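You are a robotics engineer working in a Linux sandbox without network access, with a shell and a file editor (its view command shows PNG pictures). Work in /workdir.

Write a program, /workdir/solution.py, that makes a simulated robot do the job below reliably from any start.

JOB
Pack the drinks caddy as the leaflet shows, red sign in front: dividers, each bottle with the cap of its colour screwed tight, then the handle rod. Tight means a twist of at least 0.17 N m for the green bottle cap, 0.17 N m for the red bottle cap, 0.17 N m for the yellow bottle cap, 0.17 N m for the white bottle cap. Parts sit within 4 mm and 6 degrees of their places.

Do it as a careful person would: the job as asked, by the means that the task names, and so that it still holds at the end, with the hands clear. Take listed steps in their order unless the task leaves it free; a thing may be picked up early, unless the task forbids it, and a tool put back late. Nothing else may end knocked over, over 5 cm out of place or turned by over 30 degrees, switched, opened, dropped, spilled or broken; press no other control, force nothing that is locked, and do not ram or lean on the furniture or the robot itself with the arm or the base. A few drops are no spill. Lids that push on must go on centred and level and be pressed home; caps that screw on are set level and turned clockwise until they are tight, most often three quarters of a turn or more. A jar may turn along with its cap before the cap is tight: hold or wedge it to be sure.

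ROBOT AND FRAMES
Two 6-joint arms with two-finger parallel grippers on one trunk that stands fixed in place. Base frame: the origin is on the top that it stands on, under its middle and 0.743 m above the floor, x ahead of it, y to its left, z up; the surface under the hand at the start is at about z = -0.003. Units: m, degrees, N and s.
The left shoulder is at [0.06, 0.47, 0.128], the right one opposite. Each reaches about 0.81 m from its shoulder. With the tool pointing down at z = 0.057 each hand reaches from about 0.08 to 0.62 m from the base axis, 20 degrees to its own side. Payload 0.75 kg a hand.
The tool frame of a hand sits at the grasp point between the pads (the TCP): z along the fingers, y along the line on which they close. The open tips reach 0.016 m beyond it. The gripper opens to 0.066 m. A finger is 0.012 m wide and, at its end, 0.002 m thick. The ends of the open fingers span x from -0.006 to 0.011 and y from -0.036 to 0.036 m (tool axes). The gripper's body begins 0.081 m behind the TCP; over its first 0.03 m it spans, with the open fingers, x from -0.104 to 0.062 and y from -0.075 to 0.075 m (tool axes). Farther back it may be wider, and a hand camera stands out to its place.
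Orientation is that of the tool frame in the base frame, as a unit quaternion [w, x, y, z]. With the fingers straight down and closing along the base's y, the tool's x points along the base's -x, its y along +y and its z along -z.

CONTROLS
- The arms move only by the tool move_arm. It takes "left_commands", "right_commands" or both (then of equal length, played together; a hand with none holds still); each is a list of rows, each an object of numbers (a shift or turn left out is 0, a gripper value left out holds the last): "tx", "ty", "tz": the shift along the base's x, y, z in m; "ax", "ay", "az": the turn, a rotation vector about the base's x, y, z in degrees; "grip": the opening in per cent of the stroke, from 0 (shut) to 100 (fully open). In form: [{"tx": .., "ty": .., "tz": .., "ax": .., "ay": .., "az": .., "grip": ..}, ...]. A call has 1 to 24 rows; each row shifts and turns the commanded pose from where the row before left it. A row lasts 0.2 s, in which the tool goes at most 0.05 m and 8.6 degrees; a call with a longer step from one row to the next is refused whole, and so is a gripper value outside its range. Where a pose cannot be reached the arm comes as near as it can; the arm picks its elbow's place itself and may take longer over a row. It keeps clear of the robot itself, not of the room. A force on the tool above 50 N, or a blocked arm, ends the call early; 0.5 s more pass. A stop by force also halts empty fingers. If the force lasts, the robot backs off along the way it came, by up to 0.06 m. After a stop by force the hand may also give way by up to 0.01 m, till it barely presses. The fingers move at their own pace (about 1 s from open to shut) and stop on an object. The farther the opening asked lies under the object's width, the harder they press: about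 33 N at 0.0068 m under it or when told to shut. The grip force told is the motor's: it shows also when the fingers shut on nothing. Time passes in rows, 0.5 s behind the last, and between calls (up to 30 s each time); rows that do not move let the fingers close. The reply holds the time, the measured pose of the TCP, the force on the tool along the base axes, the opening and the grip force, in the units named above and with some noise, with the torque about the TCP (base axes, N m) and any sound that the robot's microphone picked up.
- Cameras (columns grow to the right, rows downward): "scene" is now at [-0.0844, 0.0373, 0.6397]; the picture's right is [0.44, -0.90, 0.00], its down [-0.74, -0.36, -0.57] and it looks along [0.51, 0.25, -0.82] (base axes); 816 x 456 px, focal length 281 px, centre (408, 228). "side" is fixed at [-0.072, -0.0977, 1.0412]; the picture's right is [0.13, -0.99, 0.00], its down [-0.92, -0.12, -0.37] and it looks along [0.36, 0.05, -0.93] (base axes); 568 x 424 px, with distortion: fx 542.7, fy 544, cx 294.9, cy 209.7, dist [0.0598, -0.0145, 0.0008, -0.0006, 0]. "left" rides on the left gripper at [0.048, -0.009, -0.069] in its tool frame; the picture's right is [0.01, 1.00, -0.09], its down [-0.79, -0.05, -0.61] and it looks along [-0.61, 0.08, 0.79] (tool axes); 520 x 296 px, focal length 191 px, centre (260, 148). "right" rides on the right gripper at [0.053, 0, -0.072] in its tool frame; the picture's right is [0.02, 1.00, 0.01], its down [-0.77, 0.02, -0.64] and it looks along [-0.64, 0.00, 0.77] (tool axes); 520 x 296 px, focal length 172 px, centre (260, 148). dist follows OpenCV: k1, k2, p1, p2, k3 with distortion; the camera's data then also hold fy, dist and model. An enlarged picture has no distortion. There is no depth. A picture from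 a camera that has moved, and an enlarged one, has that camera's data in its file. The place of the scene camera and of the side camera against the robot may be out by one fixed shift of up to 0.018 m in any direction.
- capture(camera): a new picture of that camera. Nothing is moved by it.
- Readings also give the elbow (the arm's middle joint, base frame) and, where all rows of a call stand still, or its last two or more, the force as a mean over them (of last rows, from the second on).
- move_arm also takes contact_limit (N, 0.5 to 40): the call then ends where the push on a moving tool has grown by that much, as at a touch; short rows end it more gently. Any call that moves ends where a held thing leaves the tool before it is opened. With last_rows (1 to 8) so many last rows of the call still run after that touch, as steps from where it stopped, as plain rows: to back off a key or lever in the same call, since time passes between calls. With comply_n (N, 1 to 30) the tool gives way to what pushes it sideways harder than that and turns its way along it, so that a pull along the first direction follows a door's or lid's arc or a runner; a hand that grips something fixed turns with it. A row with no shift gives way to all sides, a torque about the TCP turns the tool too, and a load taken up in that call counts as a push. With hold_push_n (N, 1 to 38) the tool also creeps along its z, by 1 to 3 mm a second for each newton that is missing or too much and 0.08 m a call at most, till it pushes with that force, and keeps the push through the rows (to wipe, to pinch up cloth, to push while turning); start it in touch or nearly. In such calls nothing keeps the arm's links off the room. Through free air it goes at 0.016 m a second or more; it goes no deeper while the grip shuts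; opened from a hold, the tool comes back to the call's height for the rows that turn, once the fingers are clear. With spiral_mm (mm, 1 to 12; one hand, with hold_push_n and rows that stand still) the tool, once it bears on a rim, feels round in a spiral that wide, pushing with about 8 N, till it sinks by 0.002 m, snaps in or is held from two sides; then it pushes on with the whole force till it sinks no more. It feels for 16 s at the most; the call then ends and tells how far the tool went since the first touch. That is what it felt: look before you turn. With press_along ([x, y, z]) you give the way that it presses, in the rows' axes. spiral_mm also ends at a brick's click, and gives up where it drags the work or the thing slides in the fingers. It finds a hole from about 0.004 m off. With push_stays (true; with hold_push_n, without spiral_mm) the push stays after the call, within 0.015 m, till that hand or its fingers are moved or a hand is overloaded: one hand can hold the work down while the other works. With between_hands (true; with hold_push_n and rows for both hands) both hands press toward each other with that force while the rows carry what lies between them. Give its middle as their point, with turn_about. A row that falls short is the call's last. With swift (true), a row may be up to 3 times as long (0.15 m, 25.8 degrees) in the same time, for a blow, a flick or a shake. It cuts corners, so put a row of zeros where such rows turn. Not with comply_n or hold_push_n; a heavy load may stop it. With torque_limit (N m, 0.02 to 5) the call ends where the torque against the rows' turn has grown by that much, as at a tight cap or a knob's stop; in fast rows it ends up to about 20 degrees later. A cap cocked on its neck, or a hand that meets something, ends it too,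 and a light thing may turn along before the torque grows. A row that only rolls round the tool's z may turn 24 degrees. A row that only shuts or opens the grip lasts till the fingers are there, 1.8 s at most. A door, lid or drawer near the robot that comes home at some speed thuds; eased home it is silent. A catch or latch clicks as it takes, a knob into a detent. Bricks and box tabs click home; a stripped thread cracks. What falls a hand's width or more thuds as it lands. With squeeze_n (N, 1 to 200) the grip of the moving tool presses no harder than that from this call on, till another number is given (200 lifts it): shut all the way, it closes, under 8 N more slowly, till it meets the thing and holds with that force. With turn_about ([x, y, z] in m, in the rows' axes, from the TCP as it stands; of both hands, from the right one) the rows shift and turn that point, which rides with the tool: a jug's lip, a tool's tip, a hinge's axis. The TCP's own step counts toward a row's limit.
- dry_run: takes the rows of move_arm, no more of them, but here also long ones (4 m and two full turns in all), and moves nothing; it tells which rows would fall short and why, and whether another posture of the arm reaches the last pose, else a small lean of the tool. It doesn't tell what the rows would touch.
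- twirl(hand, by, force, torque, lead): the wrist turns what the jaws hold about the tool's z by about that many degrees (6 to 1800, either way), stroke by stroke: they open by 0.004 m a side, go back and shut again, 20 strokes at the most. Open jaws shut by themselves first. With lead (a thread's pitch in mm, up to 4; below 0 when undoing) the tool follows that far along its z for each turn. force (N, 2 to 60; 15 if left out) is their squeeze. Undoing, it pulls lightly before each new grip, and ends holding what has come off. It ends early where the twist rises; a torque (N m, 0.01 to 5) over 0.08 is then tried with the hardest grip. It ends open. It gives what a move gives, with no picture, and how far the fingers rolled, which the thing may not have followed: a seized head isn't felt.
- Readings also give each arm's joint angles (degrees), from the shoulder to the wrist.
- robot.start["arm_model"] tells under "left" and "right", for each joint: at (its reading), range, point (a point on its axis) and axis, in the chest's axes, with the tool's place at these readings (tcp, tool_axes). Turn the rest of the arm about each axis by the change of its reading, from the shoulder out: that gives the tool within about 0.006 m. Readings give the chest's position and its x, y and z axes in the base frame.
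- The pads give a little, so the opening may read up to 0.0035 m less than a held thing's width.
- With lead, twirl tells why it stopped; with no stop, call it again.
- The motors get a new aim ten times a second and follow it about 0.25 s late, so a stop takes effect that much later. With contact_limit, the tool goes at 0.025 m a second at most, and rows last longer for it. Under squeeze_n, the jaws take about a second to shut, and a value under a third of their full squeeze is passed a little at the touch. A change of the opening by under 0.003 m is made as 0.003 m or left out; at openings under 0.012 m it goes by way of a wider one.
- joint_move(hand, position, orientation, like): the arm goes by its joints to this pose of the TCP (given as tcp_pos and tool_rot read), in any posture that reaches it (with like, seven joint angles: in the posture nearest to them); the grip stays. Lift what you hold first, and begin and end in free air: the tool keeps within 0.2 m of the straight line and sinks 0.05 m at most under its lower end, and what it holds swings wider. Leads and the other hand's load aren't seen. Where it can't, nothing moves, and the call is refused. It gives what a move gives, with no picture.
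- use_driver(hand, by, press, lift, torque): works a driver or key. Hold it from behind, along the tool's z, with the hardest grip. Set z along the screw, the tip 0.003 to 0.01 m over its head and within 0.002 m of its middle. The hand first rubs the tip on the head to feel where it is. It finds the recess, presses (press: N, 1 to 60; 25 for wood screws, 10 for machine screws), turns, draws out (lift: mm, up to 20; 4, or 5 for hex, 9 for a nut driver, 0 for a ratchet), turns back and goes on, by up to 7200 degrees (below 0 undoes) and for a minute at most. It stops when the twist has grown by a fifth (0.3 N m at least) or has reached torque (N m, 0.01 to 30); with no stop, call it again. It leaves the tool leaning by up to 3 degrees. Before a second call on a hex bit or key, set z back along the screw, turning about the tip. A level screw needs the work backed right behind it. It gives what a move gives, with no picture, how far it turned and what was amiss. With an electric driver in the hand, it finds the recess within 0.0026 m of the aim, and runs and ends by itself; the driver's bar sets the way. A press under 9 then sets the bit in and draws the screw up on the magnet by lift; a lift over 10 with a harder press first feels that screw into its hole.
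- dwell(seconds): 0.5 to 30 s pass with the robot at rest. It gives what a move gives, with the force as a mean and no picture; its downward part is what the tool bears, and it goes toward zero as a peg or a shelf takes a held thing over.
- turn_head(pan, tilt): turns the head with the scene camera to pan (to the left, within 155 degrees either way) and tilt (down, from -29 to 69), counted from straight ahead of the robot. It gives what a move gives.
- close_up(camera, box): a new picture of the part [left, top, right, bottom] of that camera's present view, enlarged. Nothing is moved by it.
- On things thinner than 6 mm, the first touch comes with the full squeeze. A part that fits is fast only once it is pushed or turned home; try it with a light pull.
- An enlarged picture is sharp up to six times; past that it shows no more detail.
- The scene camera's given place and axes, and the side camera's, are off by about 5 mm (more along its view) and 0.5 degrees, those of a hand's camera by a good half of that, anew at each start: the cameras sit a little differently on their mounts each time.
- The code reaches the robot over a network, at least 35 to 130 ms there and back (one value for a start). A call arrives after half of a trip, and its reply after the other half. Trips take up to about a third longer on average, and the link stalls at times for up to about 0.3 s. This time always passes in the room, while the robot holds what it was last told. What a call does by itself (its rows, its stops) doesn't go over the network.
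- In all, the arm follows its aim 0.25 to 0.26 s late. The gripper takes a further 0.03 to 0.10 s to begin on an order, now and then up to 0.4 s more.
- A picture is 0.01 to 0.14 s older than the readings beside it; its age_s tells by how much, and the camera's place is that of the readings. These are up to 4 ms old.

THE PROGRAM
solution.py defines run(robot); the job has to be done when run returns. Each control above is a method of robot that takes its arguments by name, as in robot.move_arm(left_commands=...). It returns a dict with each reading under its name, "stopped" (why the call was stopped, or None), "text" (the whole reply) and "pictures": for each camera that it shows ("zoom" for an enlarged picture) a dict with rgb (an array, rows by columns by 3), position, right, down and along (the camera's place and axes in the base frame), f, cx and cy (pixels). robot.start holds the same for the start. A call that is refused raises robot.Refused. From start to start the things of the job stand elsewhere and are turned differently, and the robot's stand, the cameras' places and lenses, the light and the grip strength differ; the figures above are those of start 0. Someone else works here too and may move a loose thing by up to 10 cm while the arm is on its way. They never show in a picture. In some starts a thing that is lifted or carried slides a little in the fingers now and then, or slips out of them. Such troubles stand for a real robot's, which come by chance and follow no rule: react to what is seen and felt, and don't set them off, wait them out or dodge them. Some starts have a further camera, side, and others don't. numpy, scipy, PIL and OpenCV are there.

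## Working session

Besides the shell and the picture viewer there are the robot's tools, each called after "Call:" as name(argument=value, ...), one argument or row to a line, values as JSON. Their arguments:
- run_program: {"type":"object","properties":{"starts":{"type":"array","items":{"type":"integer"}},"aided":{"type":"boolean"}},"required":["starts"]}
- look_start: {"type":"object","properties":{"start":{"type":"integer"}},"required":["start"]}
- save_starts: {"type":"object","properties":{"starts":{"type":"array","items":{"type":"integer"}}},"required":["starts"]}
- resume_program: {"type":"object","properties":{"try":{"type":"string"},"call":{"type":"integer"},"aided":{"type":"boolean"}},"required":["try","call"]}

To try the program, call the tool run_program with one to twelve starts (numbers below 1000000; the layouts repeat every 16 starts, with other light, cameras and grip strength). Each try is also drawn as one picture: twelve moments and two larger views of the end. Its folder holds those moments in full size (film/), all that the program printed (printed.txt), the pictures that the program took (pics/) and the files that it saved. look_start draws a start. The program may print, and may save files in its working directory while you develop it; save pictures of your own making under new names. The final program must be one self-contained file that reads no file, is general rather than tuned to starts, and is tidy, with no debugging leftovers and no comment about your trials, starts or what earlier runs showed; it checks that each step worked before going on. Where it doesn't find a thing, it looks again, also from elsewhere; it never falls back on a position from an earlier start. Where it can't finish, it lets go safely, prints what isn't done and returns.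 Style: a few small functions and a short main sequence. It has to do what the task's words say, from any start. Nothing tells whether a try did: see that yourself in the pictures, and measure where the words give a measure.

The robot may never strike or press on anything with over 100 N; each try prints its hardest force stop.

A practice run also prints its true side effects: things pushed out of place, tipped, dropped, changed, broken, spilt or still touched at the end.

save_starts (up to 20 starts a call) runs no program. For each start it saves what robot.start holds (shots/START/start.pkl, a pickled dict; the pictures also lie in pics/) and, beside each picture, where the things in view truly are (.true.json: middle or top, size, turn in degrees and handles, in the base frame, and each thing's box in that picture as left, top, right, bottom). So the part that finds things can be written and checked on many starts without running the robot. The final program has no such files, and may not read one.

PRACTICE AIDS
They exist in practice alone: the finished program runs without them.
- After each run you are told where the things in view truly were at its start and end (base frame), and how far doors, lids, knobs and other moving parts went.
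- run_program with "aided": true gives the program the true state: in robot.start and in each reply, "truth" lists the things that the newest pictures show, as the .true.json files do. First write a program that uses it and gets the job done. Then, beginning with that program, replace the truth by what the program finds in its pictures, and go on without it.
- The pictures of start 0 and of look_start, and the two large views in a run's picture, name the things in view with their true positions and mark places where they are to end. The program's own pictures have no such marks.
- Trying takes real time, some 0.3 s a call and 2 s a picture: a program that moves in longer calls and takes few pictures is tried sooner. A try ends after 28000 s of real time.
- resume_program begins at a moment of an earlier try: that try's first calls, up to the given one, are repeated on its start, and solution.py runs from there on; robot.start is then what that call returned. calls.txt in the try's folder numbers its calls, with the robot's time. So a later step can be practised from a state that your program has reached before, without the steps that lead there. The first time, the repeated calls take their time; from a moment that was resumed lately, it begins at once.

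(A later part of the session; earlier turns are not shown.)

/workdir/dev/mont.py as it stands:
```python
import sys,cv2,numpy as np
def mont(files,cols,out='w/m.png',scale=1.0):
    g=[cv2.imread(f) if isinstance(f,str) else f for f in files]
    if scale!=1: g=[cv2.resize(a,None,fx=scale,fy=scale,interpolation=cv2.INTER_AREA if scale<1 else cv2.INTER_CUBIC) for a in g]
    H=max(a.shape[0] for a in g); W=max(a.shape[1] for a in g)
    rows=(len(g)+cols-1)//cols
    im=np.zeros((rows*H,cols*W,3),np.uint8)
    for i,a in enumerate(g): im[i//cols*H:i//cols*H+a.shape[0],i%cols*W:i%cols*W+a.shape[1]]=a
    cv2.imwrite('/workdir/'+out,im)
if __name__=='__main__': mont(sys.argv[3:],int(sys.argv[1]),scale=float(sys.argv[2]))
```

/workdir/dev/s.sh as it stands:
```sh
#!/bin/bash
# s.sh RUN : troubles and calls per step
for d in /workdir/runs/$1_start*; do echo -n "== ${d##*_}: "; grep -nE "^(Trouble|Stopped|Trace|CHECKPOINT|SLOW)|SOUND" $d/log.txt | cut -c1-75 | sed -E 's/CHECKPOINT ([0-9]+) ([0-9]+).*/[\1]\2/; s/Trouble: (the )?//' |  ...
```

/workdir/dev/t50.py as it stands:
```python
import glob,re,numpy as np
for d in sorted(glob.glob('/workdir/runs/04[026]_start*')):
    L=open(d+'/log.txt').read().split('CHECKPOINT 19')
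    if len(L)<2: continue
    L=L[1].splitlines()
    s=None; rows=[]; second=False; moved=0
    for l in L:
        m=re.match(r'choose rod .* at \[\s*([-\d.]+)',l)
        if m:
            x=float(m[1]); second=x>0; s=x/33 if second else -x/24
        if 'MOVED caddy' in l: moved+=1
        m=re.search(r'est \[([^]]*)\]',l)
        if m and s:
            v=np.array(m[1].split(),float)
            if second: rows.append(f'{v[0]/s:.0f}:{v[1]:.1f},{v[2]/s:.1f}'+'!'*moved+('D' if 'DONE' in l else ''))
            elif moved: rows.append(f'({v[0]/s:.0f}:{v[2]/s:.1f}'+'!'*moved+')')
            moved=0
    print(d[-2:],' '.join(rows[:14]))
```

Call:
run_program(
  starts=[60,61,62,63,64,65,66,67,68,69,70,71],
)

```text
start 60: the program ran to its end; ended at 1883 s after 1808 calls; force stops 0; side effects: none; picture: runs/048_start60/film.png
truly, at the start (base frame, m): drinks caddy middle [0.174, -0.051, 0.09], turned -132.0 degrees; long pale divider middle [0.232, 0.264, 0.038], turned -167.0 degrees; short dark divider middle [0.247, 0.2, 0.038], turned 51.0 degrees; cane juice bottle middle [0.44, -0.003, 0.061], turned -45.0 degrees; rose drink bottle middle [0.368, -0.081, 0.061], turned -61.0 degrees; turmeric drink bottle middle [0.431, -0.079, 0.061], turned 33.0 degrees; coconut milk bottle middle [0.373, -0.015, 0.061], turned -85.0 degrees; handle rod middle [0.217, 0.329, 0.024], turned -167.0 degrees; green bottle cap middle [0.25, 0.127, 0.015], turned -106.0 degrees; red bottle cap middle [0.285, 0.156, 0.015], turned -163.0 degrees; yellow bottle cap middle [0.346, 0.161, 0.015], turned 50.0 degrees; white bottle cap middle [0.186, 0.133, 0.015], turned -76.0 degrees; bottle tray middle [0.403, -0.053, 0.005], turned -82.0 degrees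; packed snack box middle [0.557, 0.25, 0.225], turned -80.0 degrees; packed snack box middle [0.566, 0.25, 0.171], turned -83.0 degrees; divider board middle [0.24, 0.232, 0.01], turned 13.0 degrees
truly, at the end (base frame, m): drinks caddy middle [0.183, -0.1, 0.09], turned -89.0 degrees; long pale divider middle [0.182, -0.1, 0.035], turned 91.0 degrees; short dark divider middle [0.182, -0.1, 0.035], turned -179.0 degrees; cane juice bottle middle [0.159, -0.073, 0.063], turned -89.0 degrees; rose drink bottle middle [0.16, -0.13, 0.063], turned -88.0 degrees; turmeric drink bottle middle [0.207, -0.072, 0.063], turned 91.0 degrees; coconut milk bottle middle [0.209, -0.129, 0.063], turned 88.0 degrees; handle rod middle [0.183, -0.101, 0.165], turned -89.0 degrees; green bottle cap middle [0.159, -0.073, 0.116], turned -62.0 degrees; red bottle cap middle [0.16, -0.13, 0.116], turned 139.0 degrees; yellow bottle cap middle [0.207, -0.072, 0.116], turned -58.0 degrees; white bottle cap middle [0.209, -0.129, 0.116], turned 10.0 degrees; divider board middle [0.24, 0.233, 0.01], turned 13.0 degrees

start 61: the program ran to its end; ended at 1819 s after 1705 calls; force stops 0; side effects: none; picture: runs/048_start61/film.png
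truly, at the start (base frame, m): drinks caddy middle [0.257, -0.048, 0.091], turned 98.0 degrees; long pale divider middle [0.278, 0.249, 0.039], turned 148.0 degrees; short dark divider middle [0.274, 0.182, 0.039], turned 177.0 degrees; cane juice bottle middle [0.39, -0.106, 0.062], turned -160.0 degrees; rose drink bottle middle [0.472, -0.112, 0.062], turned -135.0 degrees; turmeric drink bottle middle [0.488, -0.043, 0.062], turned -39.0 degrees; coconut milk bottle middle [0.422, -0.034, 0.062], turned 1.0 degrees; handle rod middle [0.281, 0.316, 0.024], turned 177.0 degrees; green bottle cap middle [0.303, 0.128, 0.016], turned -159.0 degrees; red bottle cap middle [0.249, 0.128, 0.016], turned -8.0 degrees; yellow bottle cap middle [0.347, 0.099, 0.016], turned -142.0 degrees; white bottle cap middle [0.2, 0.104, 0.016], turned -126.0 degrees; divider board middle [0.276, 0.216, 0.01], turned -3.0 degrees; packed snack box middle [0.635, 0.213, 0.226], turned -83.0 degrees; bottle tray middle [0.438, -0.069, 0.005], turned -108.0 degrees; packed snack box middle [0.645, 0.212, 0.171], turned -86.0 degrees
truly, at the end (base frame, m): drinks caddy middle [0.197, -0.058, 0.091], turned -99.0 degrees; long pale divider middle [0.197, -0.058, 0.036], turned 81.0 degrees; short dark divider middle [0.197, -0.058, 0.036], turned 171.0 degrees; cane juice bottle middle [0.176, -0.026, 0.064], turned -99.0 degrees; rose drink bottle middle [0.168, -0.084, 0.064], turned 82.0 degrees; turmeric drink bottle middle [0.227, -0.034, 0.064], turned 81.0 degrees; coconut milk bottle middle [0.218, -0.091, 0.064], turned -99.0 degrees; handle rod middle [0.197, -0.059, 0.167], turned 81.0 degrees; green bottle cap middle [0.176, -0.026, 0.118], turned -23.0 degrees;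 red bottle cap middle [0.168, -0.084, 0.118], turned 114.0 degrees; yellow bottle cap middle [0.227, -0.034, 0.118], turned -38.0 degrees; white bottle cap middle [0.218, -0.091, 0.118], turned -4.0 degrees; divider board middle [0.276, 0.217, 0.01], turned -3.0 degrees

start 62: the program ran to its end; ended at 1988 s after 1909 calls; force stops 0; side effects: none; picture: runs/048_start62/film.png
truly, at the start (base frame, m): drinks caddy middle [0.184, -0.022, 0.094], turned -99.0 degrees; long pale divider middle [0.285, 0.261, 0.038], turned 179.0 degrees; short dark divider middle [0.29, 0.203, 0.038], turned 179.0 degrees; cane juice bottle middle [0.414, -0.181, 0.063], turned 159.0 degrees; rose drink bottle middle [0.341, -0.073, 0.063], turned 83.0 degrees; turmeric drink bottle middle [0.425, -0.095, 0.063], turned -85.0 degrees; coconut milk bottle middle [0.341, -0.164, 0.063], turned -106.0 degrees; handle rod middle [0.286, 0.332, 0.023], turned 179.0 degrees; green bottle cap middle [0.206, 0.117, 0.014], turned -13.0 degrees; red bottle cap middle [0.377, 0.108, 0.014], turned -76.0 degrees; yellow bottle cap middle [0.269, 0.105, 0.014], turned -133.0 degrees; white bottle cap middle [0.314, 0.14, 0.014], turned -108.0 degrees; bottle tray middle [0.381, -0.118, 0.001], turned -96.0 degrees; leaflet middle [0.596, -0.261, 0.121], turned -90.0 degrees; divider board middle [0.285, 0.225, 0.008], turned -1.0 degrees; packed snack box middle [0.613, 0.192, 0.223], turned -93.0 degrees
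truly, at the end (base frame, m): drinks caddy middle [0.184, -0.039, 0.094], turned -91.0 degrees; long pale divider middle [0.183, -0.039, 0.035], turned 89.0 degrees; short dark divider middle [0.184, -0.039, 0.035], turned 179.0 degrees; cane juice bottle middle [0.159, -0.008, 0.065], turned 89.0 degrees; rose drink bottle middle [0.157, -0.071, 0.065], turned -90.0 degrees; turmeric drink bottle middle [0.21, -0.008, 0.065], turned -93.0 degrees; coconut milk bottle middle [0.212, -0.072, 0.065], turned 88.0 degrees; handle rod middle [0.184, -0.038, 0.175], turned 89.0 degrees; green bottle cap middle [0.159, -0.008, 0.123], turned 26.0 degrees; red bottle cap middle [0.157, -0.071, 0.123], turned 83.0 degrees; yellow bottle cap middle [0.21, -0.008, 0.123], turned -157.0 degrees; white bottle cap middle [0.212, -0.072, 0.123], turned -55.0 degrees; divider board middle [0.278, 0.232, 0.008], turned -1.0 degrees; bottle tray middle [0.38, -0.118, 0.001], turned -96.0 degrees

start 63: the program ran to its end; ended at 1848 s after 1777 calls; force stops 0; side effects: none; picture: runs/048_start63/film.png
truly, at the start (base frame, m): drinks caddy middle [0.151, -0.071, 0.091], turned 95.0 degrees; long pale divider middle [0.293, 0.222, 0.035], turned 169.0 degrees; short dark divider middle [0.285, 0.14, 0.035], turned 118.0 degrees; cane juice bottle middle [0.449, -0.073, 0.059], turned 107.0 degrees; rose drink bottle middle [0.345, -0.142, 0.059], turned -42.0 degrees; turmeric drink bottle middle [0.361, -0.063, 0.059], turned 105.0 degrees; coconut milk bottle middle [0.43, -0.147, 0.059], turned 29.0 degrees; handle rod middle [0.306, 0.293, 0.019], turned -11.0 degrees; green bottle cap middle [0.158, 0.115, 0.01], turned 124.0 degrees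; red bottle cap middle [0.285, 0.051, 0.01], turned -55.0 degrees; yellow bottle cap middle [0.247, 0.081, 0.01], turned -22.0 degrees; white bottle cap middle [0.34, 0.075, 0.01], turned 97.0 degrees; divider board middle [0.286, 0.186, 0.004], turned -11.0 degrees; bottle tray middle [0.386, -0.114, -0.003], turned -100.0 degrees; packed snack box middle [0.639, 0.139, 0.222], turned -92.0 degrees; packed snack box middle [0.65, 0.136, 0.165], turned -94.0 degrees
truly, at the end (base frame, m): drinks caddy middle [0.186, -0.042, 0.091], turned -90.0 degrees; long pale divider middle [0.186, -0.042, 0.032], turned 90.0 degrees; short dark divider middle [0.186, -0.042, 0.032], turned 0.0 degrees; cane juice bottle middle [0.16, -0.01, 0.062], turned 90.0 degrees; rose drink bottle middle [0.16, -0.075, 0.062], turned -90.0 degrees; turmeric drink bottle middle [0.212, -0.01, 0.062], turned 91.0 degrees; coconut milk bottle middle [0.213, -0.074, 0.062], turned -93.0 degrees; handle rod middle [0.186, -0.042, 0.173], turned -90.0 degrees; green bottle cap middle [0.16, -0.01, 0.12], turned -35.0 degrees; red bottle cap middle [0.16, -0.075, 0.12], turned 85.0 degrees; yellow bottle cap middle [0.212, -0.01, 0.12], turned -137.0 degrees; white bottle cap middle [0.213, -0.074, 0.12], turned -98.0 degrees; divider board middle [0.286, 0.186, 0.004], turned -11.0 degrees; bottle tray middle [0.386, -0.114, -0.003], turned -100.0 degrees

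start 64: the program ran to its end; ended at 2070 s after 1953 calls; force stops 0; side effects: none; picture: runs/048_start64/film.png
truly, at the start (base frame, m): drinks caddy middle [0.231, -0.067, 0.096], turned -118.0 degrees; long pale divider middle [0.345, 0.263, 0.04], turned -127.0 degrees; short dark divider middle [0.341, 0.192, 0.04], turned 177.0 degrees; cane juice bottle middle [0.503, -0.119, 0.065], turned 55.0 degrees; rose drink bottle middle [0.494, -0.048, 0.065], turned -9.0 degrees; turmeric drink bottle middle [0.416, -0.023, 0.065], turned -97.0 degrees; coconut milk bottle middle [0.413, -0.117, 0.065], turned 61.0 degrees; handle rod middle [0.349, 0.334, 0.025], turned 177.0 degrees; green bottle cap middle [0.314, 0.108, 0.016], turned 149.0 degrees; red bottle cap middle [0.423, 0.136, 0.016], turned 68.0 degrees; yellow bottle cap middle [0.364, 0.12, 0.016], turned -163.0 degrees; white bottle cap middle [0.254, 0.117, 0.016], turned 6.0 degrees; divider board middle [0.343, 0.228, 0.01], turned -3.0 degrees; bottle tray middle [0.454, -0.08, 0.004], turned -99.0 degrees; packed snack box middle [0.689, 0.19, 0.228], turned -88.0 degrees; packed snack box middle [0.699, 0.188, 0.171], turned -90.0 degrees
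truly, at the end (base frame, m): drinks caddy middle [0.185, -0.092, 0.096], turned -97.0 degrees; long pale divider middle [0.184, -0.092, 0.037], turned -97.0 degrees; short dark divider middle [0.185, -0.093, 0.037], turned 173.0 degrees; cane juice bottle middle [0.163, -0.059, 0.067], turned 84.0 degrees; rose drink bottle middle [0.156, -0.12, 0.067], turned -99.0 degrees; turmeric drink bottle middle [0.214, -0.066, 0.067], turned -98.0 degrees; coconut milk bottle middle [0.208, -0.127, 0.067], turned -99.0 degrees; handle rod middle [0.185, -0.094, 0.177], turned 83.0 degrees; green bottle cap middle [0.163, -0.059, 0.124], turned 1.0 degrees; red bottle cap middle [0.156, -0.12, 0.124], turned 112.0 degrees; yellow bottle cap middle [0.214, -0.066, 0.124], turned -139.0 degrees; white bottle cap middle [0.208, -0.127, 0.124], turned -119.0 degrees; divider board middle [0.343, 0.229, 0.01], turned -4.0 degrees; red checked towel middle [0.082, -0.682, 0.019], its own corners [[0.181, -0.636, 0.007], [0.108, -0.709, -0.002], [-0.016, -0.765, -0.002], [0.119, -0.631, 0.016]], 20% lying open

start 65: the program ran to its end; ended at 2043 s after 1938 calls; force stops 0; side effects: none; picture: runs/048_start65/film.png
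truly, at the start (base frame, m): drinks caddy middle [0.206, -0.065, 0.099], turned -76.0 degrees; long pale divider middle [0.256, 0.25, 0.041], turned -47.0 degrees; short dark divider middle [0.27, 0.174, 0.041], turned -178.0 degrees; cane juice bottle middle [0.45, -0.132, 0.066], turned -124.0 degrees; rose drink bottle middle [0.432, -0.022, 0.066], turned 8.0 degrees; turmeric drink bottle middle [0.366, -0.117, 0.066], turned 117.0 degrees; coconut milk bottle middle [0.364, -0.042, 0.066], turned -84.0 degrees; handle rod middle [0.263, 0.323, 0.025], turned -178.0 degrees; green bottle cap middle [0.308, 0.107, 0.015], turned 113.0 degrees; red bottle cap middle [0.252, 0.109, 0.015], turned -36.0 degrees; yellow bottle cap middle [0.192, 0.106, 0.015], turned 157.0 degrees; white bottle cap middle [0.374, 0.1, 0.015], turned -162.0 degrees; bottle tray middle [0.406, -0.09, 0.002], turned -82.0 degrees; divider board middle [0.268, 0.211, 0.009], turned 2.0 degrees; packed snack box middle [0.616, 0.211, 0.23], turned -96.0 degrees; packed snack box middle [0.627, 0.208, 0.17], turned -98.0 degrees
truly, at the end (base frame, m): drinks caddy middle [0.191, -0.042, 0.099], turned -83.0 degrees; long pale divider middle [0.191, -0.041, 0.038], turned -82.0 degrees; short dark divider middle [0.191, -0.042, 0.038], turned 8.0 degrees; cane juice bottle middle [0.161, -0.014, 0.069], turned -81.0 degrees; rose drink bottle middle [0.171, -0.079, 0.069], turned -81.0 degrees; turmeric drink bottle middle [0.215, -0.008, 0.069], turned -83.0 degrees; coconut milk bottle middle [0.224, -0.072, 0.069], turned 95.0 degrees; handle rod middle [0.191, -0.042, 0.184], turned -83.0 degrees; green bottle cap middle [0.161, -0.014, 0.129], turned 46.0 degrees; red bottle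 cap middle [0.171, -0.079, 0.129], turned -87.0 degrees; yellow bottle cap middle [0.215, -0.008, 0.129], turned 116.0 degrees; white bottle cap middle [0.224, -0.072, 0.129], turned -58.0 degrees; divider board middle [0.268, 0.211, 0.009], turned 3.0 degrees

start 66: the program ran to its end; ended at 1990 s after 1897 calls; force stops 0; side effects: none; picture: runs/048_start66/film.png
truly, at the start (base frame, m): drinks caddy middle [0.189, -0.062, 0.089], turned -85.0 degrees; long pale divider middle [0.262, 0.282, 0.034], turned 177.0 degrees; short dark divider middle [0.264, 0.192, 0.034], turned 74.0 degrees; cane juice bottle middle [0.369, -0.019, 0.058], turned -98.0 degrees; rose drink bottle middle [0.411, -0.107, 0.058], turned -123.0 degrees; turmeric drink bottle middle [0.43, -0.035, 0.058], turned 15.0 degrees; coconut milk bottle middle [0.351, -0.1, 0.058], turned -97.0 degrees; handle rod middle [0.268, 0.336, 0.018], turned 175.0 degrees; green bottle cap middle [0.336, 0.138, 0.01], turned 173.0 degrees; red bottle cap middle [0.164, 0.118, 0.01], turned -10.0 degrees; yellow bottle cap middle [0.221, 0.127, 0.01], turned 142.0 degrees; white bottle cap middle [0.275, 0.122, 0.01], turned -66.0 degrees; bottle tray middle [0.396, -0.064, -0.003], turned -97.0 degrees; packed snack box middle [0.594, 0.236, 0.213], turned -81.0 degrees; divider board middle [0.258, 0.23, 0.004], turned -5.0 degrees; packed snack box middle [0.604, 0.236, 0.162], turned -83.0 degrees
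truly, at the end (base frame, m): drinks caddy middle [0.201, -0.044, 0.089], turned -98.0 degrees; long pale divider middle [0.201, -0.044, 0.031], turned 82.0 degrees; short dark divider middle [0.2, -0.045, 0.031], turned -8.0 degrees; cane juice bottle middle [0.18, -0.011, 0.06], turned -98.0 degrees; rose drink bottle middle [0.17, -0.072, 0.06], turned 85.0 degrees; turmeric drink bottle middle [0.231, -0.018, 0.06], turned 81.0 degrees; coconut milk bottle middle [0.221, -0.079, 0.06], turned 81.0 degrees; handle rod middle [0.201, -0.043, 0.169], turned 82.0 degrees; green bottle cap middle [0.18, -0.011, 0.117], turned -87.0 degrees; red bottle cap middle [0.17, -0.072, 0.117], turned 2.0 degrees; yellow bottle cap middle [0.231, -0.018, 0.117], turned -158.0 degrees; white bottle cap middle [0.221, -0.079, 0.117], turned -6.0 degrees; divider board middle [0.258, 0.23, 0.004], turned -5.0 degrees

start 67: the program ran to its end; ended at 1840 s after 1689 calls; force stops 0; side effects: none; picture: runs/048_start67/film.png
truly, at the start (base frame, m): drinks caddy middle [0.187, -0.064, 0.101], turned -112.0 degrees; long pale divider middle [0.318, 0.244, 0.043], turned -146.0 degrees; short dark divider middle [0.311, 0.169, 0.043], turned 75.0 degrees; cane juice bottle middle [0.458, -0.074, 0.068], turned -7.0 degrees; rose drink bottle middle [0.342, -0.13, 0.068], turned 112.0 degrees; turmeric drink bottle middle [0.363, -0.047, 0.068], turned -143.0 degrees; coconut milk bottle middle [0.428, -0.15, 0.068], turned 130.0 degrees; handle rod middle [0.31, 0.316, 0.027], turned 175.0 degrees; green bottle cap middle [0.391, 0.135, 0.017], turned -135.0 degrees; red bottle cap middle [0.207, 0.113, 0.017], turned 113.0 degrees; yellow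 bottle cap middle [0.267, 0.074, 0.017], turned 172.0 degrees; white bottle cap middle [0.321, 0.09, 0.017], turned 0.0 degrees; leaflet middle [0.615, -0.197, 0.13], turned -94.0 degrees; divider board middle [0.301, 0.204, 0.011], turned -5.0 degrees; bottle tray middle [0.403, -0.091, 0.004], turned -99.0 degrees; packed snack box middle [0.643, 0.174, 0.22], turned -92.0 degrees
truly, at the end (base frame, m): drinks caddy middle [0.189, -0.036, 0.101], turned -91.0 degrees; long pale divider middle [0.189, -0.035, 0.04], turned 89.0 degrees; short dark divider middle [0.188, -0.035, 0.04], turned -1.0 degrees; cane juice bottle middle [0.18, 0.001, 0.108], turned -92.0 degrees; rose drink bottle middle [0.162, -0.068, 0.071], turned 87.0 degrees; turmeric drink bottle middle [0.224, -0.006, 0.073], turned -91.0 degrees; coconut milk bottle middle [0.218, -0.072, 0.071], turned 85.0 degrees; handle rod middle [0.31, 0.316, 0.027], turned 175.0 degrees; green bottle cap middle [0.207, 0.0, 0.162], turned 109.0 degrees; red bottle cap middle [0.162, -0.068, 0.131], turned -122.0 degrees; yellow bottle cap middle [0.234, -0.006, 0.133], turned 148.0 degrees; white bottle cap middle [0.218, -0.072, 0.131], turned -162.0 degrees; divider board middle [0.301, 0.204, 0.011], turned -5.0 degrees

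start 68: the program ran to its end; ended at 2235 s after 2120 calls; force stops 0; side effects: none; picture: runs/048_start68/film.png
truly, at the start (base frame, m): drinks caddy middle [0.233, -0.001, 0.087], turned -91.0 degrees; long pale divider middle [0.252, 0.296, 0.036], turned -174.0 degrees; short dark divider middle [0.258, 0.23, 0.036], turned 99.0 degrees; cane juice bottle middle [0.393, -0.082, 0.058], turned 5.0 degrees; rose drink bottle middle [0.454, -0.054, 0.058], turned 38.0 degrees; turmeric drink bottle middle [0.484, 0.011, 0.058], turned -94.0 degrees; coconut milk bottle middle [0.389, 0.022, 0.058], turned -129.0 degrees; handle rod middle [0.221, 0.353, 0.019], turned -6.0 degrees; green bottle cap middle [0.201, 0.137, 0.013], turned -11.0 degrees; red bottle cap middle [0.33, 0.201, 0.013], turned -7.0 degrees; yellow bottle cap middle [0.29, 0.168, 0.013], turned -68.0 degrees; white bottle cap middle [0.248, 0.151, 0.013], turned 42.0 degrees; divider board middle [0.255, 0.263, 0.008], turned 6.0 degrees; bottle tray middle [0.425, -0.018, 0.002], turned -85.0 degrees; packed snack box middle [0.616, 0.276, 0.228], turned -68.0 degrees; packed snack box middle [0.627, 0.278, 0.17], turned -71.0 degrees
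truly, at the end (base frame, m): drinks caddy middle [0.182, -0.078, 0.087], turned -95.0 degrees; long pale divider middle [0.183, -0.078, 0.033], turned 86.0 degrees; short dark divider middle [0.183, -0.078, 0.033], turned -5.0 degrees; cane juice bottle middle [0.16, -0.047, 0.06], turned 85.0 degrees; rose drink bottle middle [0.157, -0.108, 0.06], turned -94.0 degrees; turmeric drink bottle middle [0.21, -0.051, 0.06], turned -95.0 degrees; coconut milk bottle middle [0.205, -0.108, 0.06], turned 82.0 degrees; handle rod middle [0.182, -0.078, 0.161], turned 85.0 degrees; green bottle cap middle [0.16, -0.047, 0.113], turned 166.0 degrees; red bottle cap middle [0.157, -0.108, 0.113], turned -162.0 degrees; yellow bottle cap middle [0.21, -0.051, 0.113], turned 32.0 degrees; white bottle cap middle [0.205, -0.108, 0.113], turned 2.0 degrees; divider board middle [0.254, 0.265, 0.008], turned 6.0 degrees

start 69: the program ran to its end; ended at 2025 s after 1940 calls; force stops 0; side effects: none; picture: runs/048_start69/film.png
truly, at the start (base frame, m): drinks caddy middle [0.208, -0.042, 0.082], turned -23.0 degrees; long pale divider middle [0.24, 0.285, 0.032], turned -172.0 degrees; short dark divider middle [0.255, 0.202, 0.032], turned 141.0 degrees; cane juice bottle middle [0.362, 0.011, 0.054], turned -91.0 degrees; rose drink bottle middle [0.373, -0.065, 0.054], turned -62.0 degrees; turmeric drink bottle middle [0.438, -0.001, 0.054], turned -149.0 degrees; coconut milk bottle middle [0.455, -0.089, 0.054], turned -1.0 degrees; handle rod middle [0.257, 0.332, 0.018], turned 179.0 degrees; green bottle cap middle [0.226, 0.156, 0.01], turned 124.0 degrees; red bottle cap middle [0.322, 0.122, 0.01], turned 93.0 degrees; yellow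 bottle cap middle [0.173, 0.135, 0.01], turned -76.0 degrees; white bottle cap middle [0.277, 0.117, 0.01], turned 100.0 degrees; bottle tray middle [0.403, -0.032, -0.001], turned -91.0 degrees; packed snack box middle [0.591, 0.257, 0.219], turned -85.0 degrees; divider board middle [0.256, 0.235, 0.004], turned -1.0 degrees; packed snack box middle [0.601, 0.255, 0.165], turned -88.0 degrees
truly, at the end (base frame, m): drinks caddy middle [0.195, -0.044, 0.082], turned -91.0 degrees; long pale divider middle [0.194, -0.043, 0.029], turned 89.0 degrees; short dark divider middle [0.195, -0.043, 0.029], turned -1.0 degrees; cane juice bottle middle [0.172, -0.014, 0.056], turned -90.0 degrees; rose drink bottle middle [0.171, -0.071, 0.056], turned -88.0 degrees; turmeric drink bottle middle [0.221, -0.017, 0.056], turned -94.0 degrees; coconut milk bottle middle [0.221, -0.074, 0.056], turned -94.0 degrees; handle rod middle [0.195, -0.042, 0.156], turned -91.0 degrees; green bottle cap middle [0.172, -0.014, 0.108], turned -174.0 degrees; red bottle cap middle [0.171, -0.071, 0.108], turned 82.0 degrees; yellow bottle cap middle [0.221, -0.017, 0.108], turned -20.0 degrees; white bottle cap middle [0.221, -0.074, 0.108], turned 97.0 degrees; divider board middle [0.255, 0.235, 0.004], turned -1.0 degrees

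start 70: the program ran to its end; ended at 1998 s after 1939 calls; force stops 0; side effects: none; picture: runs/048_start70/film.png
truly, at the start (base frame, m): drinks caddy middle [0.229, -0.027, 0.093], turned 142.0 degrees; long pale divider middle [0.324, 0.283, 0.038], turned 40.0 degrees; short dark divider middle [0.31, 0.208, 0.038], turned 179.0 degrees; cane juice bottle middle [0.417, -0.087, 0.062], turned 93.0 degrees; rose drink bottle middle [0.487, 0.006, 0.062], turned -83.0 degrees; turmeric drink bottle middle [0.429, -0.008, 0.062], turned 89.0 degrees; coconut milk bottle middle [0.483, -0.078, 0.062], turned -154.0 degrees; handle rod middle [0.311, 0.351, 0.022], turned 179.0 degrees; green bottle cap middle [0.216, 0.149, 0.013], turned -88.0 degrees; red bottle cap middle [0.27, 0.148, 0.013], turned 130.0 degrees; yellow bottle cap middle [0.394, 0.112, 0.013], turned 39.0 degrees; white bottle cap middle [0.341, 0.147, 0.013], turned -55.0 degrees; divider board middle [0.31, 0.244, 0.007], turned -1.0 degrees; bottle tray middle [0.455, -0.045, 0.001], turned -87.0 degrees; packed snack box middle [0.639, 0.24, 0.218], turned -87.0 degrees; packed snack box middle [0.649, 0.238, 0.166], turned -90.0 degrees
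truly, at the end (base frame, m): drinks caddy middle [0.188, -0.043, 0.093], turned -87.0 degrees; long pale divider middle [0.188, -0.042, 0.035], turned 93.0 degrees; short dark divider middle [0.188, -0.042, 0.035], turned -177.0 degrees; cane juice bottle middle [0.162, -0.013, 0.064], turned 93.0 degrees; rose drink bottle middle [0.164, -0.074, 0.064], turned -87.0 degrees; turmeric drink bottle middle [0.212, -0.011, 0.064], turned 90.0 degrees; coconut milk bottle middle [0.218, -0.073, 0.064], turned 91.0 degrees; handle rod middle [0.188, -0.042, 0.174], turned 93.0 degrees; green bottle cap middle [0.162, -0.013, 0.122], turned -173.0 degrees; red bottle cap middle [0.164, -0.074, 0.122], turned -62.0 degrees; yellow bottle cap middle [0.212, -0.011, 0.122], turned 160.0 degrees; white bottle cap middle [0.218, -0.073, 0.122], turned -17.0 degrees; divider board middle [0.31, 0.246, 0.007], turned -1.0 degrees

start 71: the program ran to its end; ended at 1930 s after 1885 calls; force stops 0; side effects: none; picture: runs/048_start71/film.png
truly, at the start (base frame, m): drinks caddy middle [0.163, -0.04, 0.092], turned -57.0 degrees; long pale divider middle [0.249, 0.29, 0.04], turned -180.0 degrees; short dark divider middle [0.25, 0.224, 0.04], turned -180.0 degrees; cane juice bottle middle [0.417, -0.046, 0.064], turned -55.0 degrees; rose drink bottle middle [0.394, -0.103, 0.064], turned -8.0 degrees; turmeric drink bottle middle [0.332, -0.007, 0.064], turned -74.0 degrees; coconut milk bottle middle [0.317, -0.087, 0.064], turned 61.0 degrees; handle rod middle [0.249, 0.357, 0.026], turned -180.0 degrees; green bottle cap middle [0.348, 0.153, 0.018], turned 126.0 degrees; red bottle cap middle [0.297, 0.149, 0.018], turned -78.0 degrees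; yellow bottle cap middle [0.146, 0.153, 0.018], turned -176.0 degrees; white bottle cap middle [0.221, 0.17, 0.018], turned -70.0 degrees; packed snack box middle [0.571, 0.265, 0.229], turned -76.0 degrees; bottle tray middle [0.366, -0.061, 0.007], turned -96.0 degrees; packed snack box middle [0.581, 0.265, 0.173], turned -79.0 degrees; divider board middle [0.25, 0.257, 0.012], turned 0.0 degrees
truly, at the end (base frame, m): drinks caddy middle [0.199, -0.047, 0.092], turned -92.0 degrees; long pale divider middle [0.198, -0.048, 0.037], turned 88.0 degrees; short dark divider middle [0.199, -0.047, 0.037], turned 179.0 degrees; cane juice bottle middle [0.176, -0.017, 0.065], turned -92.0 degrees; rose drink bottle middle [0.174, -0.075, 0.065], turned -89.0 degrees; turmeric drink bottle middle [0.226, -0.02, 0.065], turned -94.0 degrees; coconut milk bottle middle [0.225, -0.077, 0.065], turned -94.0 degrees; handle rod middle [0.199, -0.047, 0.167], turned -92.0 degrees; green bottle cap middle [0.176, -0.017, 0.119], turned -81.0 degrees; red bottle cap middle [0.174, -0.075, 0.119], turned 103.0 degrees; yellow bottle cap middle [0.226, -0.02, 0.119], turned 126.0 degrees; white bottle cap middle [0.225, -0.077, 0.119], turned -161.0 degrees; divider board middle [0.25, 0.259, 0.012], turned 0.0 degrees; bottle tray middle [0.366, -0.061, 0.007], turned -96.0 degrees
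```

```bash
cd /workdir; dev/s.sh 048
```

```text
== start60: 23:[1]57 53:[2]128 73:[3]186 95:[4]254 118:[5]321 122:yellow bottle is not as expected. 132:fingers do not get round the yellow bottle. 154:[6]418 177:[7]478 197:[8]535 217:[9]589 239:[10]650 260:[11]708 291:[12]904 322:[13]1103 354:[14]1309 383:[15]1504 395:[16]1528 407:[17]1560 419:[18]1595 422:[19]1597 474:rod is not centred. 488:[20]1802 
== start61: 23:[1]58 53:[2]126 71:[3]182 92:[4]250 115:[5]316 136:[6]385 159:[7]453 179:[8]507 199:[9]554 222:[10]613 242:[11]661 275:[12]859 314:[13]1064 350:[14]1273 385:[15]1468 388:[16]1470 404:[17]1520 407:[18]1522 420:[19]1556 471:[20]1699 
== start62: 24:[1]57 31:SLOW travel 8 55:[2]128 76:[3]196 97:[4]264 121:[5]341 142:[6]400 165:[7]467 185:[8]522 205:[9]575 227:[10]639 247:[11]691 286:[12]934 326:[13]1165 359:[14]1381 393:[15]1605 405:[16]1640 419:[17]1689 432:[18]1725 446:[19]1767 494:[20]1903 
== start63: 24:[1]61 31:SLOW travel 9 55:[2]137 75:[3]198 98:[4]272 121:[5]344 142:[6]406 165:[7]475 186:[8]535 206:[9]593 228:[10]653 248:[11]709 283:[12]919 309:[13]1105 337:[14]1294 366:[15]1493 378:[16]1521 401:[17]1597 413:[18]1627 416:[19]1629 465:[20]1771 
== start64: 22:[1]55 51:[2]124 71:[3]187 93:[4]260 123:[5]354 145:[6]419 168:[7]484 188:[8]542 208:[9]598 231:[10]663 251:[11]719 294:[12]964 326:[13]1184 367:[14]1403 408:[15]1618 421:[16]1651 424:[17]1653 427:[18]1655 430:[19]1657 450:rod sticks in its ring. 515:rod is not centred. 529:[20]1947 
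== start65: 23:[1]55 51:[2]121 71:[3]182 92:[4]251 115:[5]328 136:[6]399 146:right arm does not reach that far. 163:[7]479 185:[8]542 205:[9]596 227:[10]661 248:[11]715 285:[12]946 323:[13]1174 360:[14]1420 390:[15]1647 402:[16]1676 428:[17]1752 431:[18]1754 443:[19]1787 490:[20]1929 
== start66: 23:[1]55 53:[2]129 73:[3]188 94:[4]257 118:[5]327 139:[6]396 162:[7]463 182:[8]521 203:[9]577 225:[10]635 245:[11]686 283:[12]940 311:[13]1158 348:[14]1388 376:[15]1608 397:[16]1662 410:[17]1694 422:[18]1727 434:[19]1755 483:[20]1891 
== start67: 23:[1]57 30:SLOW travel 8 54:[2]130 74:[3]196 100:[4]283 124:[5]356 148:[6]426 169:[7]487 191:[8]548 211:[9]606 233:[10]670 253:[11]725 284:[12]921 317:[13]1113 353:[14]1314 390:[15]1522 401:green bottle is not as expected. 408:green bottle is not as expected. 417:fingers missed the green bottle. 422:green bottle is not as expected. 427:green bottle is not as expected. 432:green bottle is not as expected. 437:green bottle is not as expected. 442:green bottle is not as expected. 443:Stopped: giving up on the green bottle. Not done: straighten (green bot 
== start68: 23:[1]55 51:[2]121 69:[3]181 90:[4]248 100:fingers missed the red bottle. 125:[5]349 154:[6]448 185:[7]547 205:[8]605 225:[9]663 245:[10]721 248:white cap is not as expected. 270:[11]788 305:[12]1016 336:[13]1249 375:[14]1475 413:[15]1697 425:[16]1723 440:[17]1761 453:yellow bottle is not as expected. 466:[18]1834 478:[19]1865 538:rod does not go in. 559:[20]2114 
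== start69: 22:caddy does not face the front. 38:[1]102 76:[2]191 108:[3]297 129:[4]364 152:[5]431 173:[6]493 196:[7]568 216:[8]624 236:[9]679 258:[10]740 278:[11]798 314:[12]1034 349:[13]1260 382:[14]1488 427:[15]1734 439:[16]1765 451:[17]1801 454:[18]1803 457:[19]1805 502:[20]1934 
== start70: 13:caddy is not as expected. 28:[1]67 58:[2]137 78:[3]200 102:[4]274 133:[5]376 154:[6]443 177:[7]514 205:[8]588 225:[9]639 247:[10]696 267:[11]745 304:[12]983 340:[13]1210 374:[14]1440 407:[15]1665 419:[16]1705 433:[17]1759 436:[18]1761 450:[19]1795 498:[20]1933 
== start71: 23:[1]56 55:[2]133 73:[3]191 95:[4]259 118:[5]325 139:[6]389 162:[7]460 190:[8]531 210:[9]585 232:[10]644 252:[11]695 286:[12]916 321:[13]1134 357:[14]1366 397:[15]1604 409:[16]1638 423:[17]1675 426:[18]1677 438:[19]1712 493:[20]1877 
```

```bash
cd /workdir && sed -n 386,445p runs/048_start67/log.txt | cut -c1-220; ls runs/048_start67 | grep "^v2[2-6]" | tr '\n' ' '
```

```text
   roll 0 0.51
   roll 0 0.52
#1517 v211 look right white bottle 0.75  corr [ 0.07  0.02 -0.15] [-0.18 -0.11  0.07] 2s
DONE est [ 35.4   29.34 136.23  56.48] 343s
CHECKPOINT 15 1522 time 1588.2
#1524 v213 look right green bottle 0.66  corr [-0.11  0.05  0.07] [ 0.01  0.   -0.01] 4s
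choose green bottle 0.85 right at [ -1.34   0.67 133.81] z [ 0.  0. -1.] x [-0.5  -0.87  0.  ] 0.0s
#1531 v215 look right green bottle 0.75  corr [ 1.17 -1.75 -0.9 ] [-1.   -0.04  0.2 ] 2s
choose green bottle 0.91 right at [ -1.34   0.67 133.81] z [ 0.  0. -1.] x [-0.49 -0.87  0.  ] 0.0s
#1534 v217 look right green bottle 0.74  corr [-0.46 -0.75  0.38] [ 0.27 -0.09  0.08] 2s
   #1542 feed True 1.7,0.8,-24.1 F2.5 | 0.6,0.8,-22.9 F0.7 | 0.5,0.8,-20.3 F2.3 | -0.4,0.5,-18.1 F1.2 | -0.6,0.1,-12.2 F-0.5 | 0.5,0.3,-7.7 F3.5 | 0.3,-0.2,-2.5 F3.8 | 0.2,0.5,1.8 F2.7 turn [-0.    0.14  0.09]
grip 33.3
settle 7 [-0.1  0.1 -0.5]
#1552 v219 look right caddy 0.65 load 0.71 est [-32.8  -28.19  78.13  -0.3 ] corr [ 0.02 -0.23  0.34] [-0.13 -0.03 -0.21] 2s
#1556 v221 look right green bottle 0.31 ALL0.54  corr [-0.29  0.43 -0.41] [ 0.04 -0.07  0.44] 4s
Trouble: the green bottle is not as expected.
#1565 v222 caddy [186.16 -39.04  -3.43] -90.8 moved [ 1.09 -0.47 -0.01] [ 0.04 -0.17 -1.21] None
#1567 v224 look right green bottle 0.36  corr [ 2.16 -2.12 -3.76] [-0.18 -1.27 -1.15] 5s
choose green bottle 1.18 right at [ -1.2    0.9  133.81] z [ 0.  0. -1.] x [-0.51 -0.86 -0.  ] 0.0s
#1572 v226 look right green bottle 0.38 ALL0.53  corr [-0.24  2.06  2.99] [0.19 1.31 0.39] 7s
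choose green bottle 1.21 right at [ -1.2    0.9  133.81] z [ 0.  0. -1.] x [-0.43 -0.9  -0.01] 0.0s
#1576 v228 look right green bottle 0.34 ALL0.55  corr [ 0.24 -0.64  0.11] [-0.08 -0.12 -0.27] 5s
Trouble: the green bottle is not as expected.
#1585 v229 caddy [186.39 -39.16  -3.44] -90.8 moved [-0.22  1.07 -0.01] [-0.02 -0.11  0.12] None
#1587 v231 look right green bottle 0.36  corr [ 0.03 -2.04 -2.99] [-0.29 -1.52 -0.42] 4s
choose green bottle 1.18 right at [ -1.16   0.95 133.81] z [ 0.  0. -1.] x [-0.51 -0.86 -0.  ] 0.0s
#1592 v233 look right green bottle 0.37 ALL0.53  corr [-0.54  2.87  2.87] [0.2  1.38 0.52] 5s
choose green bottle 1.21 right at [ -1.16   0.95 133.81] z [ 0.  0. -1.] x [-0.47 -0.88 -0.01] 0.0s
#1596 v235 look right green bottle 0.36 ALL0.53  corr [-0.17 -0.48  0.55] [-0.02 -0.02 -0.32] 4s
   #1604 feed True -1.4,-2.0,-25.6 F1.6 | 0.2,-0.2,-20.0 F-0.6 | 0.4,0.9,-15.6 F1.1 | 0.5,0.2,-12.3 F2.5 | 0.6,-0.0,-8.0 F3.0 | 0.1,-0.5,-4.9 F2.4 | -0.1,0.4,-1.5 F0.7 | 0.1,0.2,0.7 F3.4 turn [-0.1   0.11 -0.14]
grip 0.0
Trouble: the fingers missed the green bottle.
#1615 v236 caddy [186.44 -39.19  -3.42] -90.8 moved [0.01 0.04 0.02] [-0.02 -0.06  0.08] None
#1617 v238 look right green bottle 0.34  corr [ 0.68 -2.53 -3.25] [-0.21 -1.3  -0.09] 4s
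choose green bottle 0.82 right at [  1.    -1.12 133.81] z [ 0.  0. -1.] x [0.51 0.86 0.  ] 0.0s
#1623 v240 look right green bottle 0.30 ALL0.46  corr [-0.74  2.21  4.99] [ 0.02  1.02 -0.23] 5s
Trouble: the green bottle is not as expected.
#1630 v241 caddy [186.52 -39.19  -3.4 ] -90.8 moved [ 0.08 -0.    0.03] [-0.   -0.04 -0.02] None
#1632 v243 look right green bottle 0.35  corr [-0.64  0.46  0.17] [0.04 0.03 0.15] 4s
choose green bottle 0.82 right at [  0.97  -1.14 133.81] z [ 0.  0. -1.] x [0.51 0.86 0.  ] 0.0s
#1638 v245 look right green bottle 0.28 ALL0.46  corr [-1.    2.18  3.75] [ 0.22  1.01 -0.32] 5s
Trouble: the green bottle is not as expected.
#1645 v246 caddy [186.55 -39.19  -3.38] -90.8 moved [0.03 0.   0.02] [-0.   -0.03  0.01] None
#1647 v248 look right green bottle 0.38  corr [-0.32 -0.19 -0.29] [ 0.02 -0.06 -0.06] 4s
choose green bottle 0.82 right at [  0.97  -1.14 133.81] z [ 0.  0. -1.] x [0.51 0.86 0.  ] 0.0s
#1653 v250 look right green bottle 0.31 ALL0.46  corr [-1.21  2.23  4.12] [ 0.29  0.78 -0.26] 5s
Trouble: the green bottle is not as expected.
#1660 v251 caddy [186.54 -39.14  -3.38] -90.7 moved [-0.02  0.04  0.01] [ 0.01 -0.03  0.05] None
#1662 v253 look right green bottle 0.36  corr [ 0.36 -0.13 -0.12] [0.01 0.02 0.1 ] 5s
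choose green bottle 0.82 right at [  0.98  -1.14 133.81] z [ 0.  0. -1.] x [0.51 0.86 0.  ] 0.0s
#1668 v255 look right green bottle 0.30 ALL0.46  corr [-1.57  3.46  4.32] [-0.02  0.77 -0.29] 5s
Trouble: the green bottle is not as expected.
#1675 v256 caddy [186.51 -39.18  -3.39] -90.7 moved [-0.03 -0.04 -0.01] [-0.   -0.    0.01] None
#1677 v258 look right green bottle 0.38  corr [-0.48 -0.05  0.28] [ 0.05 -0.12 -0.16] 5s
choose green bottle 0.82 right at [  0.98  -1.14 133.81] z [ 0.  0. -1.] x [0.51 0.86 0.  ] 0.0s
#1683 v260 look right green bottle 0.30 ALL0.46  corr [-1.4   3.6   4.97] [-0.13  0.85 -0.12] 5s
Trouble: the green bottle is not as expected.
Stopped: giving up on the green bottle. Not done: straighten (green bottle), straighten (red bottle), straighten (yellow bottle), straighten (white bottle), insert rod (rod)
v220_green_bottle.jpg v221_green_bottle.jpg v222_head.jpg v223_green_bottle.jpg v224_green_bottle.jpg v225_green_bottle.jpg v226_green_bottle.jpg v227_green_bottle.jpg v228_green_bottle.jpg v229_head.jpg v230_green_bottle.jpg v231_green_bottle.jpg v232_green_bottle.jpg v233_green_bottle.jpg v234_green_bottle.jpg v235_green_bottle.jpg v236_head.jpg v237_green_bottle.jpg v238_green_bottle.jpg v239_green_bottle.jpg v240_green_bottle.jpg v241_head.jpg v242_green_bottle.jpg v243_green_bottle.jpg v244_green_bottle.jpg v245_green_bottle.jpg v246_head.jpg v247_green_bottle.jpg v248_green_bottle.jpg v249_green_bottle.jpg v250_green_bottle.jpg v251_head.jpg v252_green_bottle.jpg v253_green_bottle.jpg v254_green_bottle.jpg v255_green_bottle.jpg v256_head.jpg v257_green_bottle.jpg v258_green_bottle.jpg v259_green_bottle.jpg v260_green_bottle.jpg v261_end.jpg 
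```

```bash
cd /workdir && sed -i 's#04\[026\]#048#' dev/t50.py && python3 dev/t50.py; sed -n 447,488p runs/048_start60/log.txt | cut -c1-200 | sed 's/ corr .*//'
```

```text
60 -64:-0.0,178.1 -54:-0.1,178.0 -39:-0.1,178.3 -28:-0.4,178.7 -16:-0.5,179.4 -20:-0.1,180.5 -18:-0.2,180.2 -17:0.1,180.3 -4:0.2,179.7
61 -64:0.1,178.0 -49:0.8,178.9 -37:0.6,177.9 -29:0.7,178.3 -17:0.9,179.1 -4:0.1,179.1 -0:0.2,179.0 -1:0.2,179.2D
62 -66:-0.6,178.8 -48:0.0,179.4 -37:-1.0,178.8 -27:0.5,179.1 -14:-0.1,180.2 -0:0.5,178.8 -1:0.6,178.1D
63 -64:0.2,177.5 -48:0.6,178.2 -38:0.6,178.0 -26:-0.0,179.6 -14:0.1,179.1 -2:0.6,179.3 1:0.6,178.7 -0:0.8,177.9D
64 -65:-0.2,178.6 -52:-0.2,178.5 -36:0.2,178.8 -28:0.1,178.9 -21:-0.1,178.8 -44:0.5,175.8 -20:0.5,179.4 -20:0.5,179.4 -20:0.2,179.3 -44:-0.3,179.1 -43:-0.0,180.5 -28:-0.8,178.8 -15:0.6,178.9 -12:0.8,178.9
65 -63:-0.4,178.7 -50:-0.1,178.8 -35:0.5,179.6 -28:0.0,179.1 -13:0.3,179.4 0:0.3,178.9 0:0.3,178.6D
66 -63:-0.2,180.1 -50:0.3,178.9 -37:0.0,179.2 -28:0.1,178.3 -16:0.1,179.0 -1:0.1,178.1 -2:-0.0,178.7D
68 -61:0.1,179.2 -56:0.4,179.2 -54:0.3,179.2 -51:0.3,178.9 -25:-0.3,178.2 -25:-1.1,180.5 -26:-0.9,180.3 -21:0.1,179.8 -22:-0.5,180.7 -23:-0.4,180.3 -24:0.2,179.5 -26:-0.1,178.1 -26:0.1,178.1 -22:-0.5,177.2
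69 -62:0.2,179.0 -51:0.4,177.7 -40:0.2,178.1 -28:-0.7,181.2 -11:0.1,179.7 -1:-0.0,179.2 -1:0.1,177.7D
70 -63:0.3,178.1 -50:-0.4,178.9 -37:-0.5,177.5 -25:-0.2,178.6 -15:0.1,178.9 -2:0.6,178.9 -1:0.7,178.3 -1:0.6,178.0D
71 -64:-0.1,178.7 -50:0.2,178.8 -38:0.0,177.8 -27:-0.6,179.6 -23:0.0,179.5 -44:-0.8,177.6 -37:-0.8,178.7 -28:-0.6,179.7 -13:-0.8,180.2 2:-0.3,180.0 1:-0.2,180.0 -0:-0.1,179.2D
#1673 v271 look left caddy 0.70 load 0.77 est [-59.99   0.27 168.19  -0.07]
choose rod 0.78 left at [30.99  0.    0.94] z [ 0.34  0.   -0.94] x [-0.    0.94 -0.35] 0.0s
#1682 v273 look left rod 0.73 
choose rod 0.72 left at [30.99  0.    0.94] z [ 0.34  0.   -0.94] x [-0.    0.94 -0.35] 0.0s
#1685 v275 look left rod 0.74 
   #1691 feed True 0.7,-10.0,-24.6 F2.3 | 0.5,-7.7,-17.8 F1.4 | 1.6,-5.5,-14.6 F1.7 | 1.2,-1.9,-9.5 F2.3 | 0.5,-0.1,-3.8 F2.8 | -0.5,0.2,1.9 F3.1 turn [ 0.26  0.21 -0.12]
grip 12.2
#1694 v277 look left caddy 0.66 load 0.82 est [-60.19  -0.03 167.29  -0.1 ]
   #1697 feed True -0.1,-8.1,0.3 F9.2 | -0.3,-5.1,0.3 F9.5 | -0.6,-0.9,0.2 F9.3 turn [-0.02  0.12 -0.01]
#1699 v279 look left caddy 0.66 load 0.78 est [-50.39  -0.07 167.15  -0.06]
   #1702 feed True 0.3,-8.6,0.4 F8.6 | 0.1,-5.0,0.2 F9.1 | -0.0,-0.0,0.6 F9.3 turn [ 0.15 -0.11  0.02]
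#1704 v281 look left caddy 0.69 load 0.80 est [-36.78  -0.11 167.45  -0.07]
   #1707 feed True -0.1,-7.6,0.2 F8.4 | 0.2,-4.9,-0.0 F8.9 | 0.1,0.9,0.5 F9.6 turn [ 0.12 -0.14  0.18]
#1709 v283 look left caddy 0.69 load 0.79 est [-26.37  -0.39 167.86   0.03]
   #1713 feed True 0.8,-8.3,-1.1 F2.8 | 0.1,-6.0,-1.1 F5.6 | -0.9,-2.4,-1.0 F10.7 | -1.0,2.2,-1.2 F11.2 turn [ 0.51 -0.21 -0.04]
#1715 v285 look left caddy 0.70 load 0.81 est [-14.74  -0.52 168.46   0.14]
settle 11 [-0.5  1.2 -1.1]
ALIAS rod [ 0.01 14.91  0.08] [ 0.   -0.02 -0.05]
#1728 v287 look left caddy 0.67 load 0.76 est [-18.71  -0.07 169.46  -0.02]
settle 12 [-0.4  1.  -1.6]
#1742 v289 look left caddy 0.67 load 0.74 est [-16.83  -0.16 169.21   0.02]
settle 7 [-0.2  0.5 -1.3]
#1751 v291 look left caddy 0.67 load 0.71 est [-16.22   0.13 169.35  -0.13]
settle 8 [-0.5  0.6 -0.9]
ALIAS rod [  0.04 -11.77  -0.28] [ 0.   -0.05 -0.1 ]
#1761 v293 look left caddy 0.69 load 0.72 est [ -3.65   0.22 168.76  -0.27]
#1766 v295 look left rod 0.69 
Trouble: the rod is not centred.
#1773 v296 caddy [ 183.73 -106.94   -3.07] -88.9 moved [-2.7  -2.19 -0.05] [-0.08 -0.23  0.56] None
choose rod 1.18 left at [-91.56   0.     0.94] z [ 0.17  0.   -0.98] x [-0.02  0.98 -0.18] 0.1s
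#1778 v298 look left rod 0.50 
choose rod 1.21 left at [-91.56   0.     0.94] z [ 0.17  0.   -0.98] x [-0.02  0.98 -0.18] 0.0s
#1781 v300 look left rod 0.49 
   #1788 feed True -0.5,-5.2,-30.5 F1.7 | -0.9,-4.3,-23.8 F3.0 | -1.0,-3.5,-15.1 F2.5 | -1.3,-2.2,-12.9 F2.6 | -0.8,-1.8,-8.0 F2.9 | -0.7,0.4,-1.5 F3.2 | -0.4,-0.1,0.7 F2.4 turn [ 0.02  0.25 -0.02]
#1790 v302 look left caddy 0.70 
   #1792 feed True 1.3,-2.7,5.8 F8.4 | 0.7,0.6,1.2 F7.9 turn [-0.25  0.02  0.11]
#1794 v304 look left caddy 0.70 
   #1796 feed True -0.4,-1.3,-1.1 F8.2 | -0.9,0.3,0.0 F7.3 turn [-0.07  0.15 -0.  ]
   #1798 feed True 1.5,4.0,5.4 F7.7 | 2.2,-1.7,4.5 F10.1 turn [-0.55 -0.35 -0.05]
#1802 v306 look left rod 0.70 
DONE est [  0.44   0.38 166.69  -0.03] 289s
CHECKPOINT 20 1802 time 1873.8
```

```bash
cd /workdir && python3 dev/mont.py 2 0.9 runs/048_start67/v21[89]* runs/048_start67/v22[0123]*; sed -n 1541,1557p runs/048_start67/calls.txt | cut -c1-200
```

```text
1541 1609.5 s move_arm
1542 1610.2 s move_arm
1543 1611.7 s move_arm
1544 1612.4 s move_arm
1545 1613.2 s move_arm
1546 1614.0 s move_arm
1547 1614.7 s move_arm
1548 1615.5 s move_arm
1549 1616.2 s move_arm
1550 1617.0 s move_arm
1551 1617.0 s close_up
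1552 1617.1 s close_up
1553 1618.9 s move_arm
1554 1620.2 s move_arm
1555 1620.3 s close_up
1556 1620.4 s close_up
1557 1624.3 s move_arm
```

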